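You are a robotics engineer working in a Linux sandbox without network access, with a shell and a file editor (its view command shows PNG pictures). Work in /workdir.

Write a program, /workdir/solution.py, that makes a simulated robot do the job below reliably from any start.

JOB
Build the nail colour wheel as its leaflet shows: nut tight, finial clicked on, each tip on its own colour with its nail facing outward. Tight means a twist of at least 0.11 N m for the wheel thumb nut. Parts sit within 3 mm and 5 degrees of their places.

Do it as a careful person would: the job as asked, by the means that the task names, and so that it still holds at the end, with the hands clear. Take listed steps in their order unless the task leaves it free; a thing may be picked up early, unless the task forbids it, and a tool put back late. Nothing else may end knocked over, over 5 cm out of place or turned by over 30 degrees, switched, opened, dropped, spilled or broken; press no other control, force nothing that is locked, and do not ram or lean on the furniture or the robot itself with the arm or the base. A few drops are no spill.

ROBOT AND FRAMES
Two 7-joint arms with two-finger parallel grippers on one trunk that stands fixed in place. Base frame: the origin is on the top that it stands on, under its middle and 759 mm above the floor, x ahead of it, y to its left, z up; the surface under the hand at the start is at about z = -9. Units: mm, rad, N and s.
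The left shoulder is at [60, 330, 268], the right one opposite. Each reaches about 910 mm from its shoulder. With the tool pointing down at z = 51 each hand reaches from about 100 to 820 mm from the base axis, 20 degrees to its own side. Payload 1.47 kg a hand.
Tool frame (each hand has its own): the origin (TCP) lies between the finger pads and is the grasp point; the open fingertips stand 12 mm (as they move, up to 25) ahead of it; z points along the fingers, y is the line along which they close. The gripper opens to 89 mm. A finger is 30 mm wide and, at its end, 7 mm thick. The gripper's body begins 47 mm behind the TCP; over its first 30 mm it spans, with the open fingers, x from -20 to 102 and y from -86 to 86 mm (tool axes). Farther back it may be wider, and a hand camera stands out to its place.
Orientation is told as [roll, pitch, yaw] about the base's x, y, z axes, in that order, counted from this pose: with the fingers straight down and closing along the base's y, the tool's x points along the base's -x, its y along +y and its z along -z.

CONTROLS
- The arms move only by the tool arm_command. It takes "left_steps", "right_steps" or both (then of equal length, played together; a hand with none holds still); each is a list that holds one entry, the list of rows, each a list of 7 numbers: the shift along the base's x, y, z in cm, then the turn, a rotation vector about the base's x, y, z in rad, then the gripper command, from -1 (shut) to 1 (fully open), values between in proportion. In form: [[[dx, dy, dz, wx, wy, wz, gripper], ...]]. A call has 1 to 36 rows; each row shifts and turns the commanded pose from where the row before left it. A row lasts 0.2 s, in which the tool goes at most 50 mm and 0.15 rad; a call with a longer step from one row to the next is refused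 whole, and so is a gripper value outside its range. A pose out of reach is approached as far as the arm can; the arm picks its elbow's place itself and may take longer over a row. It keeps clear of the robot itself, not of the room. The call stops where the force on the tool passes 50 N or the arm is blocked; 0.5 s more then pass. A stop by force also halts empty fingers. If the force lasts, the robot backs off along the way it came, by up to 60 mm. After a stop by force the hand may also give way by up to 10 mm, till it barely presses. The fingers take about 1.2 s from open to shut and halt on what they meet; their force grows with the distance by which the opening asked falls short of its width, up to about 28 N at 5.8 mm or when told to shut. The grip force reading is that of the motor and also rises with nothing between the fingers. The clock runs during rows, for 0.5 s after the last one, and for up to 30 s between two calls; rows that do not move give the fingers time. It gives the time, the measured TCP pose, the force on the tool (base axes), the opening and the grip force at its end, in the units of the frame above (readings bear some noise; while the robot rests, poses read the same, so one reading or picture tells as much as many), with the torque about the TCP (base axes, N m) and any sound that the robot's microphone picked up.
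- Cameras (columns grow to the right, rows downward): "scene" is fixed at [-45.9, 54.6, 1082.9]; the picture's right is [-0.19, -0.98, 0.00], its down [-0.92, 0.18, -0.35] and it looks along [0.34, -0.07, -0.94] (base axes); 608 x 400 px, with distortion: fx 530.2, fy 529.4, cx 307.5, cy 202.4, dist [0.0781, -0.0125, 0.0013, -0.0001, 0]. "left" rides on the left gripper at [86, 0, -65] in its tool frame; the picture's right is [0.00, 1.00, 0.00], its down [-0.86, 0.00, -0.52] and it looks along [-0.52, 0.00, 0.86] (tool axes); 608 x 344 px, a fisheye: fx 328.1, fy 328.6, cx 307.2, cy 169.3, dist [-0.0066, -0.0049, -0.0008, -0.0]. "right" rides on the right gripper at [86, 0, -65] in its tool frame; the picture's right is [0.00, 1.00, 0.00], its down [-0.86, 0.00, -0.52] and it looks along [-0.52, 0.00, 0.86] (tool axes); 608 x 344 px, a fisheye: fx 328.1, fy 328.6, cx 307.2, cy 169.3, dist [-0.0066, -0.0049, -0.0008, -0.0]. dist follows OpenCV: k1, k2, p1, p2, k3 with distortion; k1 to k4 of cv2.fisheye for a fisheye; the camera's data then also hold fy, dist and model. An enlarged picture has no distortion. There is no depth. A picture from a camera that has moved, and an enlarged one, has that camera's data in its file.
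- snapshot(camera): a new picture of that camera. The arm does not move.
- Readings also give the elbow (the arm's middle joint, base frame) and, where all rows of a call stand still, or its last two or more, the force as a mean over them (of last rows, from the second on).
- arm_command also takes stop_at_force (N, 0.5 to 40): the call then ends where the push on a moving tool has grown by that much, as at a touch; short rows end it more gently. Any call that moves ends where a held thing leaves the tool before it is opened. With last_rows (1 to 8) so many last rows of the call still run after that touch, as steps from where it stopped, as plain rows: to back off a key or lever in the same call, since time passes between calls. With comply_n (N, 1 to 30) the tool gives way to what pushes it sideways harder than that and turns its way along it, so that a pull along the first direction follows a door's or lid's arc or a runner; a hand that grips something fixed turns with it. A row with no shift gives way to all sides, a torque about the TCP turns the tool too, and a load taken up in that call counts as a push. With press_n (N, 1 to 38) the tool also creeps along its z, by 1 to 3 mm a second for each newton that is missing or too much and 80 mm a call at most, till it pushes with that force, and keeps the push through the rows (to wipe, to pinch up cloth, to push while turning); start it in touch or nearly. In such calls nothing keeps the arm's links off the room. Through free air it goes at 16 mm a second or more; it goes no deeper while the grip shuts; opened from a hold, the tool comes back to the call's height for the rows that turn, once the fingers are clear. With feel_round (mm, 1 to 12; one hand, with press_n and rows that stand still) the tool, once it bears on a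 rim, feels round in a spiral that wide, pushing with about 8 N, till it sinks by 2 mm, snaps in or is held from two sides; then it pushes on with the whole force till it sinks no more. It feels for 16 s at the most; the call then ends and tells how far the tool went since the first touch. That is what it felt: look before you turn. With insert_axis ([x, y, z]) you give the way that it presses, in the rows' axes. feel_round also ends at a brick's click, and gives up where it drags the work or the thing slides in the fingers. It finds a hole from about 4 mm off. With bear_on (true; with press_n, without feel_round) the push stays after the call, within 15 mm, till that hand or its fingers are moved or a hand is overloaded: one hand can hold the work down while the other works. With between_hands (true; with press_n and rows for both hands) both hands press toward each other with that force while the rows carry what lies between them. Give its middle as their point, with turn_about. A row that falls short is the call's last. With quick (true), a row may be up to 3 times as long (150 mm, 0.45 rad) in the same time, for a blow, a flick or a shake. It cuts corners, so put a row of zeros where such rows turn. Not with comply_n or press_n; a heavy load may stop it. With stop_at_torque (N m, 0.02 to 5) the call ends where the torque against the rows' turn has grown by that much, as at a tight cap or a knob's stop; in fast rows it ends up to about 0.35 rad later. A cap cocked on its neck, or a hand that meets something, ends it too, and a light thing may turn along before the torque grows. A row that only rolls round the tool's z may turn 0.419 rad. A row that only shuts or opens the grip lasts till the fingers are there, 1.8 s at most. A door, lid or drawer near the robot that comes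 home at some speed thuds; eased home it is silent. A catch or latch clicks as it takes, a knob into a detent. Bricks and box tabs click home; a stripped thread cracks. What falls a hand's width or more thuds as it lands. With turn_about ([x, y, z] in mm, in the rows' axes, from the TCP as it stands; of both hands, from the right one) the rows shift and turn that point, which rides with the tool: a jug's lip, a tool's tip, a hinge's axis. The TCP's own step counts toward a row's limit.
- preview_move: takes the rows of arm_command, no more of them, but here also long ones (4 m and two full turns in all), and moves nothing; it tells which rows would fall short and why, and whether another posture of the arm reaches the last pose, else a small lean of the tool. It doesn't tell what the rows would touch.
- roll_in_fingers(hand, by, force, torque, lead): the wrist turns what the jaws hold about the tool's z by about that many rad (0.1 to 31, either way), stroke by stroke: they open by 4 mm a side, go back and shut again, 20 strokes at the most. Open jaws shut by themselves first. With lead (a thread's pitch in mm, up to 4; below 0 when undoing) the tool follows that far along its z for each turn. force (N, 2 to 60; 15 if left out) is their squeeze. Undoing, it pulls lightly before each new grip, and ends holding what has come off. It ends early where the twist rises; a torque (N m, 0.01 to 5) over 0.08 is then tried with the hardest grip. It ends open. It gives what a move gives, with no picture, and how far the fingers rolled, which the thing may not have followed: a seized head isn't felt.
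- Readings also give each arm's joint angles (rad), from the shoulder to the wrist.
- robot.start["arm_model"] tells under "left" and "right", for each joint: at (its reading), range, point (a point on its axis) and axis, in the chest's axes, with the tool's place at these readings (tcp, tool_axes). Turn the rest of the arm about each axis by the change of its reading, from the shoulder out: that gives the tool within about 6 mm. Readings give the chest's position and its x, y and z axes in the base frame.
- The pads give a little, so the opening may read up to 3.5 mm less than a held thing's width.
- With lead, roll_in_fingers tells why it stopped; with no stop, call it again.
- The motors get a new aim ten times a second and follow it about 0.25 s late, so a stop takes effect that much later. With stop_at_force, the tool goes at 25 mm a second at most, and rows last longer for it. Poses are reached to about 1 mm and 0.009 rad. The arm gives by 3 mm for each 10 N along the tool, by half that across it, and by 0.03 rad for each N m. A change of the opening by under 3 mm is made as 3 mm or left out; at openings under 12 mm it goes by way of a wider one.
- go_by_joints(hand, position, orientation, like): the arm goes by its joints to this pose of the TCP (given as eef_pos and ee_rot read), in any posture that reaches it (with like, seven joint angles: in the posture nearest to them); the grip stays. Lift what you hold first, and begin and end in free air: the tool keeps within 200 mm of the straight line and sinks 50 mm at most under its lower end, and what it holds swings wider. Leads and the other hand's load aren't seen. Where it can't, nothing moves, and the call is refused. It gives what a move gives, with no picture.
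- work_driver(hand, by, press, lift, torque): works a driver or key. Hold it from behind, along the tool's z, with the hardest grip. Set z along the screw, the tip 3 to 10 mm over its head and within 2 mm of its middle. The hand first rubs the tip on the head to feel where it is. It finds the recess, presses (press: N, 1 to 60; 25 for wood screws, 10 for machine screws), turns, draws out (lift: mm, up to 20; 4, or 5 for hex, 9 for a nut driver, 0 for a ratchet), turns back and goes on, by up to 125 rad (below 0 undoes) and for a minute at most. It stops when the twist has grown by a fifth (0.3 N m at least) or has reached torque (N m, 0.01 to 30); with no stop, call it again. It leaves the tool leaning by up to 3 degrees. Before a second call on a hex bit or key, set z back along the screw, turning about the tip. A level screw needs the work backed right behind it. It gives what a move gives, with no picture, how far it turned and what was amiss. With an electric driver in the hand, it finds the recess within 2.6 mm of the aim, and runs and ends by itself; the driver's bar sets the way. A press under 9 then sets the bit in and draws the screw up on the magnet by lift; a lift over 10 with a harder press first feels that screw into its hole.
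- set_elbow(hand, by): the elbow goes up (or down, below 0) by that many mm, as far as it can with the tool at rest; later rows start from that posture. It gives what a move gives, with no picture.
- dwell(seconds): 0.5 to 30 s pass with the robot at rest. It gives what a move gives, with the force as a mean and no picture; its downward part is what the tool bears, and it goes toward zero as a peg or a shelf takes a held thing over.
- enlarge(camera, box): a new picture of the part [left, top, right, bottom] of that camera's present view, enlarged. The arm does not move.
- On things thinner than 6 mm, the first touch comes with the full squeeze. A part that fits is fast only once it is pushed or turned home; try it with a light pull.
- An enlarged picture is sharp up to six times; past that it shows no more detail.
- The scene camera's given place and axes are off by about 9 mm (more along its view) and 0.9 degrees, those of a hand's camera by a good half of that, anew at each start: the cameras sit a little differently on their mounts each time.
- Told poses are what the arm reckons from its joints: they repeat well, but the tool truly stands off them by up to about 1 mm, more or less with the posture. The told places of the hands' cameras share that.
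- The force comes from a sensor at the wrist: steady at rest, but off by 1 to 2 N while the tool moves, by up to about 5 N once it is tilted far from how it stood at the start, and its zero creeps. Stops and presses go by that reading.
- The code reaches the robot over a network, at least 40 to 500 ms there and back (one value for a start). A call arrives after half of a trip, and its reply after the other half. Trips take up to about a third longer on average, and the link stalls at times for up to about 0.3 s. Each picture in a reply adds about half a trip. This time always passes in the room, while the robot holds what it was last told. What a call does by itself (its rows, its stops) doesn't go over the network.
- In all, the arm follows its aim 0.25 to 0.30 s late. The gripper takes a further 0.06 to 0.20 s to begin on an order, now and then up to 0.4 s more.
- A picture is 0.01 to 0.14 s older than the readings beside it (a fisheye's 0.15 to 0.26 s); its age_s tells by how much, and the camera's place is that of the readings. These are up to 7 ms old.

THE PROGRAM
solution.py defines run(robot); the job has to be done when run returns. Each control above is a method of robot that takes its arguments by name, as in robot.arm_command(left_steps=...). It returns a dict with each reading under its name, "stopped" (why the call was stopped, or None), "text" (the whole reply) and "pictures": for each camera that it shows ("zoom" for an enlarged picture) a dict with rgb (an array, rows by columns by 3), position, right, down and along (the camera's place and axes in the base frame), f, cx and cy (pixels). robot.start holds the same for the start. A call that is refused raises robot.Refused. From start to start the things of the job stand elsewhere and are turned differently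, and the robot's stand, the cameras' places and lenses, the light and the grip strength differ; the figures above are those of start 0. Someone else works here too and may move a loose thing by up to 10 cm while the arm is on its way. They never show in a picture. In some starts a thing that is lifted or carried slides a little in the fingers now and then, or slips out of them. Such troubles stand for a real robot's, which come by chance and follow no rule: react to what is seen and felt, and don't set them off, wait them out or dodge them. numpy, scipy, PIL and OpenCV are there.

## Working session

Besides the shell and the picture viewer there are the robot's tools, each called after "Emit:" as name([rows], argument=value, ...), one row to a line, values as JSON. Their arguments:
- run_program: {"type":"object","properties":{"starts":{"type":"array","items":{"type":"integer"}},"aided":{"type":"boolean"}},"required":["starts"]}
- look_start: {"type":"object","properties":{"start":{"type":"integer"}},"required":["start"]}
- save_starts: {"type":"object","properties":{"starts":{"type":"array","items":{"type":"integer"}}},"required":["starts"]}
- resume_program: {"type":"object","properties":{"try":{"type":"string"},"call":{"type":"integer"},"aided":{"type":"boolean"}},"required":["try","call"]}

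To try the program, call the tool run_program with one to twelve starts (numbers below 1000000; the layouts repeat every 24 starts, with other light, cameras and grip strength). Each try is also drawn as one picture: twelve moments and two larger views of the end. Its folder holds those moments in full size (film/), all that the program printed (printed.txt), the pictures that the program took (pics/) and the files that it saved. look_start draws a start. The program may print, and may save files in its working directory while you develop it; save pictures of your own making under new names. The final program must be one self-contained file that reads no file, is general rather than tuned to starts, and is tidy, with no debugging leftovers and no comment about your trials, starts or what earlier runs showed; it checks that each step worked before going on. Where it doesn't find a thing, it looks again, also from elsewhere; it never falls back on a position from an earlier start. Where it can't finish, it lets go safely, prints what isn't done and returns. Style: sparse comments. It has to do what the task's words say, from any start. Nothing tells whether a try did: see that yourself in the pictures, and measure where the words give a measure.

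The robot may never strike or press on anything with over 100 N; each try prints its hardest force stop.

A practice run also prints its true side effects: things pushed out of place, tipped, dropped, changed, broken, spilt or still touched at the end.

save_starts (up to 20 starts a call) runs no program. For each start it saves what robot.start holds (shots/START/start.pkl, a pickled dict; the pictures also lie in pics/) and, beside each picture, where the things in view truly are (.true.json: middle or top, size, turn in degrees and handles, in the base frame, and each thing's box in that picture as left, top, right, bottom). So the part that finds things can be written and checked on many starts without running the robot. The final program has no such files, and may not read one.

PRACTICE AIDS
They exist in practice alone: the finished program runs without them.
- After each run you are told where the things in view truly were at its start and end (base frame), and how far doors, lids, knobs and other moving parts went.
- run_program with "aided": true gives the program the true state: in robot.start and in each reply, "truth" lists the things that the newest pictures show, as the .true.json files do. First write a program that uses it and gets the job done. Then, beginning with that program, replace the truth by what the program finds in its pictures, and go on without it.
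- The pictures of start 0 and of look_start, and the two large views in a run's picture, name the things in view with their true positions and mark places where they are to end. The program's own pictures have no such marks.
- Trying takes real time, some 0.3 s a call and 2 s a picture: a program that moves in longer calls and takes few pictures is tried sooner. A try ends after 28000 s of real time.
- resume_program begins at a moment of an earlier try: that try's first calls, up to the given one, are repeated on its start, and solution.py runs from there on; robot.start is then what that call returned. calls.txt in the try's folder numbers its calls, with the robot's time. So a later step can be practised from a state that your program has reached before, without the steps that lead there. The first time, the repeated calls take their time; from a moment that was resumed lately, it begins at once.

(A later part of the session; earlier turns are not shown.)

```bash
cd /workdir && wc dev/src/*.py && cat dev/build.sh
```

```text
   107    311   2371 dev/src/00_geometry.py
   111    617   5394 dev/src/10_shapes.py
   112    636   5178 dev/src/11_parts.py
   158    797   7405 dev/src/20_views.py
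   296   1978  15295 dev/src/30_fit.py
   225   1197  10265 dev/src/40_arm.py
   119    797   6323 dev/src/50_space.py
   335   2044  17906 dev/src/60_eyes.py
   275   2048  15764 dev/src/70_plan.py
   279   1514  13905 dev/src/80_hands.py
   195    795   7803 dev/src/90_job.py
  2212  12734 107609 total
#!/bin/bash
# build.sh [extra files]: concatenates dev/src/*.py (+ extras) into solution.py
cd /workdir; python3 - "$@" <<'P'
import glob,sys
open('solution.py','w').write('\n\n\n'.join(open(f).read().strip('\n') for f in sorted(glob.glob('dev/src/*.py'))+sys.argv[1:])+'\n')
P
python3 -m py_compile solution.py && wc -l solution.py; rm -rf __pycache__
```

```bash
cd /workdir && cat dev/src/90_job.py
```

```text
# ---------------------------------------------------------------- the job

NUT_TORQUE = 0.16
CLICKING_FORCES = (12, 18, 24, 29, 34, 38)
# How far the hand is moved to ease each newton of sideways push.
SIDEWAYS_GIVE = 0.15
# How far a tip may be turned from facing outward when it is put on, and at the last check.
NEAT_TURN, FAIR_TURN = 0.045, 0.062


class Job(Handler):
    def __init__(self, robot):
        super().__init__(robot)
        self.failures = (Trouble, robot.Refused)
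        self.allowed_turn = NEAT_TURN

    def persist(self, step, *arguments, tries=20):
        """Repeats a step until it reports that it is done."""
        for _ in range(tries):
            try:
                if self.lost_at is not None:
                    self.seek()
                if step(*arguments):
                    return True
            except Gone:
                break
            except self.failures as trouble:
                print(f'Trying again: {trouble}')
                self.regroup(isinstance(trouble, NoWay))
        return False

    def regroup(self, unwind):
        for _ in range(3):
            with contextlib.suppress(*self.failures):
                self.recover()
                if unwind and self.active:
                    self.unwind(self.active)
                return

    def find(self, name):
        if name not in self.parts:
            self.seek()
        if name not in self.parts:
            raise Gone(f'the {name} is not to be seen')
        return self.parts[name]

    def make_room(self):
        """Moves one part away from the building site; True once none is left there."""
        for part in self.crowd(self.site):
            if not self.stack or part.name not in ('wheel', *self.stubborn):
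                self.shift_part(part, onto_stack=False)
                return False
        return True

    def stand_foot(self):
        """Sees that the foot stands level where an arm can work all round it."""
        foot = self.find('foot')
        self.locate(self.handiest(foot.middle), foot)
        self.choose_site()
        if norm(self.site - foot.pose[:3, 3]) < 1:
            self.stack = [foot]
            return True
        if not any(self.make_room() for _ in LEAFLET_ORDER):
            raise Trouble('the way for the foot is not free')
        goals = [(frame(self.site) @ turn(Z * bearing(foot.pose[:3, 0])), 0)]
        for arm in self.arms_from(self.builder):
            for move in self.moves(arm, foot, side_grasps(foot, (0, -15, 15, -30, 30)), 12, lambda grasp: goals)[:12]:
                if self.is_workable(arm, foot, move):
                    self.pick(arm, foot, move.grasp)
                    self.haul_foot(arm, move.goal)
                    return False
        raise NoWay('the foot cannot be reached')

    def haul_foot(self, arm, goal):
        """The foot is heavy, so it is carried just clear of the board."""
        foot, end = arm.held, frame(6 * Z) @ goal @ arm.grasp
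        start = frame((*arm.aim[:2, 3], end[2, 3] + 60 * tilt_of(foot.pose)), end[:3, :3])
        if arm.move(start, step=4) or arm.move(end, step=10):
            self.release(arm)
        else:
            self.set_down(arm, goal)

    def is_seated(self, part):
        offset = inverse(self.seat(part)) @ part.pose
        if part.kind != 'tip':
            return norm(offset[:2, 3]) < 3 and -3 < offset[2, 3] < SEATS[part.kind][2] + 3 and tilt_of(offset) < 0.15
        on_wheel = inverse(self.parts['wheel'].pose) @ part.pose
        facing = wrap(bearing(on_wheel[:3, 0]) - bearing(on_wheel[:3, 3]))
        return (abs(norm(on_wheel[:2, 3]) - PEG_RING) < 2 and abs(offset[1, 3]) < 15 and abs(offset[2, 3]) < 2
                and np.hypot(tilt_of(offset), facing) < self.allowed_turn)

    def add(self, name):
        """Takes a part one step nearer to its seat; True once it is there for good."""
        if not self.stack and not self.stand_foot():
            return False
        part = self.find(name)
        if part in self.stack:
            return True
        if not self.is_seated(part):
            if name == 'wheel' and not self.make_room():
                return False
            self.shift_part(part, onto_stack=True)
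            if not self.is_seated(part):
                return False
        if name == 'nut':
            self.tighten(self.builder)
        if name == 'finial':
            self.click(self.builder)
        if name != 'wheel':
            part.pose = self.seat(part)
        self.stack.append(part)
        return True

    def come_down_on_post(self, arm, part, height, opening):
        """Brings the fingertips to this height over the seat of a part on the post."""
        self.use(arm)
        spot = place(self.seat(part), (height + fingertip(opening)) * Z)
        tool = arm.pose_at([*arm.polar(frame(spot))[:3], 0, 0, 0])
        arm.grip(opening)
        self.travel(arm, frame(45 * Z) @ tool)
        if arm.move(tool, stop_at_force=5):
            raise Trouble(f'the fingers met something on their way to the {part.kind}')

    def height_over_seat(self, arm, part):
        self.locate(arm, part)
        return part.pose[2, 3] - self.seat(part)[2, 3]

    def tighten(self, arm):
        nut = self.parts['nut']
        self.come_down_on_post(arm, nut, nut.pose[2, 3] - self.seat(nut)[2, 3] + 4, 38)
        tight = any('rose to the torque' in arm.control('roll_in_fingers', by=31, lead=1.0, torque=NUT_TORQUE)
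                    for _ in range(6))
        self.withdraw(arm)
        if self.height_over_seat(arm, nut) > 1.5 or not tight:
            raise Trouble('the nut is not tight')

    def click(self, arm):
        finial = self.parts['finial']
        self.come_down_on_post(arm, finial, finial.pose[2, 3] - self.seat(finial)[2, 3] + 35, 0)
        for force in CLICKING_FORCES:
            eased = frame(SIDEWAYS_GIVE * arm.force * (1, 1, 0)) @ arm.aim
            if arm.play([eased] * 6, press_n=force) or arm.heard_snap:
                break
        self.withdraw(arm)
        if self.height_over_seat(arm, finial) > (3.0 if arm.heard_snap else 1.0):
            raise Trouble('the finial has not clicked on')

    def recheck(self, name):
        """Looks at a tip once more, and mends what the later work has disturbed."""
        self.unstack(name)
        self.attempt(lambda: self.locate(self.builder, self.find(name)))
        self.persist(self.add, name)

    def attempt(self, step, *arguments):
        """Runs a step that has no result until it gets through."""
        self.persist(lambda: step(*arguments) is None, tries=3)

    def take_stock(self):
        self.go_to_rest()
        views = self.sweep()
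        self.survey(views)
        self.attempt(self.hunt_everywhere, views)

    def assemble(self):
        """Adds what is not on yet; False if a part that the later ones need cannot be put on."""
        return all(self.persist(self.add, name) or name in SHADES for name in LEAFLET_ORDER)

    def build(self):
        self.take_stock()
        self.attempt(self.seek)
        if self.assemble():
            self.allowed_turn = FAIR_TURN
            self.attempt(self.measure_stack, self.builder)
            for name in SHADES:
                self.recheck(name)
            self.assemble()

    def stand_clear(self):
        if self.leaflet is None:
            return
        self.regroup(unwind=False)
        with contextlib.suppress(*self.failures):
            self.use(None)


def run(robot):
    job = Job(robot)
    try:
        job.build()
    except job.failures as trouble:
        print(f'Stopped: {trouble}')
    finally:
        job.stand_clear()
    undone = [name for name in LEAFLET_ORDER if not job.is_mounted(name)]
    print(f'Not in place: {", ".join(undone)}' if undone else 'The colour wheel is built.')
```

```bash
cd /workdir && cat dev/src/80_hands.py
```

```text
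# ---------------------------------------------------------------- handling the parts

class Handler(Planner):
    def __init__(self, robot):
        super().__init__(robot)
        self.measured = set()

    def anchor(self):
        return self.parts['wheel' if self.is_mounted('wheel') else 'foot']

    def unstack(self, name):
        self.stack = [part for part in self.stack if part.name != name]

    def shift_stack(self, change):
        for part in self.stack:
            part.pose = change @ part.pose
        self.site = self.stack[0].pose[:3, 3]

    def fit_stack(self, views, spread=FREE, camera=None):
        """Brings what is built up to date from these pictures; False if they do not show it there."""
        anchor = self.anchor()
        shape, above = anchor.shape, self.stack[self.stack.index(anchor) + 1:]
        spins = (0, -0.21, 0.21) if anchor.kind == 'wheel' else (0,)
        pose = best(refine(shape, anchor.pose @ turn(Z * spin), views, 4, spread) for spin in spins).pose
        if anchor.kind == 'wheel':
            pose = min((pose @ turn(Z * spin) for spin in around(10)), key=lambda p: wheel_misfit(p, views))
        views = [view.without(place(pose @ inverse(anchor.pose), part.cloud) for part in above) for view in views]
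        score, pose = refine(shape, pose, views, 1.5, spread)
        if score < 0.3:
            return False
        if camera:
            pose = refine(shape, pose, views, 1.0, spread, camera).pose
        self.shift_stack(pose @ inverse(anchor.pose))
        return True

    def measure_stack(self, arm, count=3, camera=None):
        anchor = self.anchor()
        if self.fit_stack(self.look(arm, anchor.middle, 92, count), camera=camera):
            return
        if self.stack == [anchor]:
            self.stack.clear()
            raise Trouble('the foot has moved')
        views = self.look(arm, anchor.middle, 180, 3)
        if views:
            score, pose = large_fit(anchor.kind, views, anchor.middle, (130, 130, 0))
            if score > 0.25:
                self.shift_stack(pose @ inverse(anchor.pose))
        if not self.fit_stack(self.look(arm, anchor.middle, 92, count), camera=camera):
            raise Trouble(f'the {anchor.kind} is not to be seen')

    def get_bearings(self, arm):
        """Each arm trues its camera on the foot or the wheel before it works on them."""
        if (arm, self.anchor()) not in self.measured:
            self.measure_stack(arm, 7, arm.camera)
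            self.measured.add((arm, self.anchor()))

    def reach_in(self, arm, part, tool):
        arm.move(frame(approach(tool) * 5) @ tool, stop_at_force=5)
        if arm.move(tool, step=2, stop_at_force=4):
            arm.move(frame(approach(tool)) @ arm.aim)
        if norm(arm.pose[:3, 3] - tool[:3, 3]) > 4:
            raise Trouble(f'the fingers met something on their way to the {part.kind}')

    def pick(self, arm, part, grasp):
        width, tool = span(part, grasp), part.pose @ grasp
        self.tried.append(tool)
        above = self.space([part]).hover(arm, tool, width + SPARE, None)
        if above is None:
            raise NoWay(f'there is no room over the {part.kind}')
        arm.grip(width + SPARE)
        self.travel(arm, above)
        views = self.unhidden([arm.zoom(part.middle, part.shape.radius + 8)], part.middle)
        score, pose = refine(part.shape, part.pose, views, 1.5, (2, 2, 0.05, 1e-4, 1e-4, 0.01))
        if score < 0.25 or norm(pose[:3, 3] - part.pose[:3, 3]) > 2.5:
            raise Trouble(f'the {part.kind} has moved')
        self.reach_in(arm, part, tool)
        arm.grip(0)
        if not (width - 3 if is_sidewise(grasp) else width / 2) < arm.gap < width + 2:
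            arm.grip(max(arm.gap, width) + SPARE)
            raise Trouble(f'the fingers missed the {part.kind}')
        self.unstack(part.name)
        hold = inverse(arm.pose) @ part.pose
        pivot = place(hold, part.shape.middle)
        squared = turn(np.cross(hold[:3, 2], unit(hold[:3, 2] * (X + Z))) * is_sidewise(grasp))
        arm.held, arm.hold = part, frame(pivot * (1, 0, 1)) @ squared @ frame(-pivot) @ hold
        arm.heard_snap = False

    def withdraw(self, arm):
        """Backs out to where the hand and its load are free to travel."""
        above = self.space().hover(arm, arm.aim, arm.gap, arm.load, CARRYING_RISE)
        if arm.move(frame(approach(arm.aim) * 70) @ arm.aim if above is None else above, step=12):
            raise Trouble(arm.reply['stopped'])

    def check_hold(self, arm):
        """Measures how the held part sits in the fingers."""
        part = arm.held
        if abs(arm.gap - span(part, arm.grasp) + 0.5) > 3:
            raise Trouble(f'the {part.kind} has slipped')
        middle = place(arm.hold, part.shape.middle)
        view = arm.zoom(place(arm.pose, middle), part.shape.radius + 10, between_fingers=True)
        view.told = inverse(arm.pose) @ view.told
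        spread = (2, 0.5, 2, 0.1 if part.kind == 'finial' else 0.003, 0.1, 0.02)
        fit = refine(part.shape, arm.hold, [view], 1.5, spread)
        if fit.score < 0.5:
            turns = [turn(Y * tilt) @ frame(axes=arm.hold[:3, :3]) for tilt in np.linspace(-0.6, 0.6, 13)]
            rough = search(part.shape, [view], turns, block(middle, (12, 0, 15), 1.0), 0.8, keep=4, cues=80)
            other = best(refine(part.shape, pose, [view], 1.0, spread) for _, pose in rough)
            fit = other if other.score > fit.score + 0.06 else fit
        if fit.score < 0.3 or lean_of(fit.pose) > 0.6:
            raise Trouble(f'the {part.kind} does not sit right in the fingers')
        slide, sight = place(fit.pose, part.shape.middle) - middle, unit(middle - HAND_CAMERA[:3, 3])
        if norm(slide - 0.6 * (slide @ sight) * sight) > 1.4 or norm(rotation_between(arm.hold, fit.pose)) > 0.075:
            arm.hold = fit.pose

    def set_down(self, arm, goal):
        part, tool = arm.held, goal @ arm.grasp
        if not arm.move(frame(5 * Z) @ tool, stop_at_force=5):
            arm.move(frame(-4 * Z) @ tool, step=1.5, stop_at_force=3.5)
        if abs(lean_of(tool)) > 0.2:
            arm.move(frame(0.8 * Z) @ arm.aim)
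        self.release(arm)

    def release(self, arm):
        part, arm.held = arm.held, None
        part.pose = arm.pose @ arm.hold
        arm.grip(span(part, arm.grasp) + SPARE)
        self.withdraw(arm)

    def carry(self, arm, goal, rise):
        space, gap = self.space(), span(arm.held, arm.grasp) + SPARE
        tool = goal @ arm.grasp
        above = space.hover(arm, tool, gap, arm.load, rise)
        if above is None or not space.allows(arm, tool, gap, None, 0.5):
            raise NoWay(f'there is no room to put the {arm.held.kind}')
        self.travel(arm, above)

    def park(self, arm, goal):
        self.carry(arm, goal, CARRYING_RISE)
        self.set_down(arm, goal)

    def aim_at_seat(self, arm, spin):
        """Brings the held part over its seat, by pictures of both; returns the seat."""
        part = arm.held
        for _ in range(4):
            seat = self.seat(part) @ spin
            planned = seat @ arm.grasp
            self.carry(arm, seat, AIMING_RISE[part.kind])
            self.check_hold(arm)
            held = [place(arm.pose, arm.load)]
            if part.kind != 'wheel':
                view = arm.zoom(self.anchor().middle, 90).without(held)
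                if not self.fit_stack([view], (5, 5, 1e-3, 1e-5, 1e-5, 0.3)):
                    self.measure_stack(arm)
                    continue
            seat = self.seat(part) @ spin
            if part.kind in ('collar', 'nut', 'finial'):
                foot = self.parts['foot'].pose
                view = arm.zoom(place(foot, 90 * Z), 20).without(held)
                score, post = refine(SHAPES['post'], foot, [view], 0.8, (1, 1, 1e-3, 1e-5, 1e-5, 1e-5))
                if score > GOOD_FIT:
                    seat = post @ inverse(foot) @ seat
            if norm((seat @ arm.grasp - planned)[:3, 3]) < 4:
                return seat
        raise Trouble(f'the {part.kind} could not be lined up')

    def mount(self, arm, goal):
        """Lowers the held part on to the post or its peg, feeling for the way in if it catches."""
        part = arm.held
        spin = inverse(self.seat(part)) @ goal
        if part.kind == 'wheel':
            self.confirm_foot(arm)
        seat = self.aim_at_seat(arm, spin)
        tool = seat @ arm.grasp
        proud = SEATS[part.kind][2] if part.kind in SEATS else 0
        entry = PEG_HEIGHT if part.kind == 'tip' else self.parts['foot'].pose[2, 3] + POST_HEIGHT - seat[2, 3]
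        if arm.move(frame((entry + 3) * Z) @ tool, stop_at_force=5):
            raise Trouble(f'the {part.kind} met something on its way')
        tried = [tool[:2, 3].copy()]
        for attempt in range(10):
            if attempt % 2:
                height = arm.pose[2, 3]
                arm.play([arm.aim], press_n=9, feel_round=3, insert_axis=[0, 0, -1])
                tried = [arm.pose[:2, 3]] + (tried if arm.pose[2, 3] > height - 3 else [])
            else:
                tool[:2, 3] = np.mean(tried, axis=0)
                arm.move(frame((*tool[:2, 3], arm.pose[2, 3] + 1), tool[:3, :3]))
                arm.move(frame((proud - 3) * Z) @ tool, step=2, stop_at_force=6)
            if arm.pose[2, 3] - tool[2, 3] < proud + 2.5:
                return self.release(arm)
        raise Trouble(f'the {part.kind} did not go on')

    def confirm_foot(self, arm):
        """The held wheel hides the foot from above, so it is checked from the side."""
        foot = self.parts['foot']
        score, pose = refine(foot.shape, foot.pose, self.look(arm, foot.middle, 80, 1), 2, (5, 5, 1e-3, 1e-5, 1e-5, 1e-5))
        if score < 0.25 or norm(pose[:3, 3] - foot.pose[:3, 3]) > 2.5:
            self.measure_stack(arm)

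    def try_plan(self, arm, part, plan, patient):
        """Makes the best of the plan's moves; False if none is workable."""
        mounting = plan == self.mounting_moves
        if mounting:
            self.get_bearings(arm)
        self.locate(arm, part)
        for move in plan(arm, part, patient)[:16]:
            if self.is_workable(arm, part, move, AIMING_RISE[part.kind] if mounting else CARRYING_RISE, patient):
                self.pick(arm, part, move.grasp)
                self.withdraw(arm)
                (self.mount if mounting else self.park)(arm, move.goal)
                self.locate(arm, part)
                return True
        return False

    def nudge(self, arm, part):
        """Pushes a part out of a place where it cannot be grasped; False if this arm has no way to."""
        self.locate(arm, part)
        for above, start, end, shift in itertools.islice(self.strokes(arm, part), 20):
            self.use(arm)
            coming = next(self.space().routes(arm, arm.here(), arm.polar(above), 0, None, 1), None)
            if coming and arm.can_follow([*coming, arm.polar(start), arm.polar(end)]):
                arm.grip(0)
                self.travel(arm, above)
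                self.reach_in(arm, part, start)
                start, end = arm.aim, frame((*end[:2, 3], arm.aim[2, 3]), end[:3, :3])
                arm.move(end, step=3, stop_at_force=5)
                part.pose = frame(shift + (arm.pose - end)[:3, 3]) @ part.pose
                arm.move(start, step=5, stop_at_force=8)
                self.withdraw(arm)
                self.locate(arm, part)
                return True
        return False

    def try_moving(self, part, onto_stack=False):
        """Makes one move with a part: on to its seat if that is wanted and possible, else to a better place."""
        plans = [self.mounting_moves] * onto_stack + [self.standing_moves, self.lying_moves]
        for patient, plan in itertools.product((False, True), plans):
            costs = {arm: move.cost + 3 * (arm is not self.builder)
                     for arm in self.arms for move in plan(arm, part, patient)[:1]}
            if any(self.try_plan(arm, part, plan, patient) for arm in sorted(costs, key=costs.get)):
                return True
        return False

    def shift_part(self, part, onto_stack):
        """Moves a part or, if it is hemmed in, gives it more room."""
        if self.is_mounted('wheel') and norm(part.middle - self.anchor().middle) < 125:
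            self.measure_stack(self.builder)
        if self.try_moving(part, onto_stack):
            return
        self.stubborn.add(part.name)
        if any(self.try_moving(other) for other in self.neighbours(part)):
            return
        if part.kind not in SMALL or not any(self.nudge(arm, part) for arm in self.arms_from(self.builder)):
            raise NoWay(f'the {part.kind} cannot be reached')

    def recover(self):
        """Gets the working hand free, empty and into an easy posture."""
        arm = self.active
        if arm is None:
            return
        arm.play([])
        part = arm.held
        if part and arm.gap < 0.4 * span(part, arm.grasp):
            arm.held = None
            self.lose(part, arm.pose[:3, 3])
        if not self.space().aloft(arm, arm.aim, arm.gap, arm.load):
            with contextlib.suppress(NoWay):
                self.withdraw(arm)
        self.ease(arm)
        if arm.held:
            self.put_aside(arm)

    def put_aside(self, arm):
        part, grasp, space, spots = arm.held, arm.grasp, self.space(), self.free_spots(arm, arm.held)
        goals = [(cost + 5 * tilt_of(goal) + space.cost(arm, goal @ grasp, arm.gap + SPARE), goal)
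                 for lying in (False, True) for goal, cost in self.parked(part, spots, lying, grasp)]
        for goal in [goal for _, goal in sorted(goals, key=lambda pair: pair[0])[:20]] + [part.pose]:
            with contextlib.suppress(NoWay):
                return self.park(arm, goal)
        raise Trouble(f'there is nowhere to put the {part.kind}')
```

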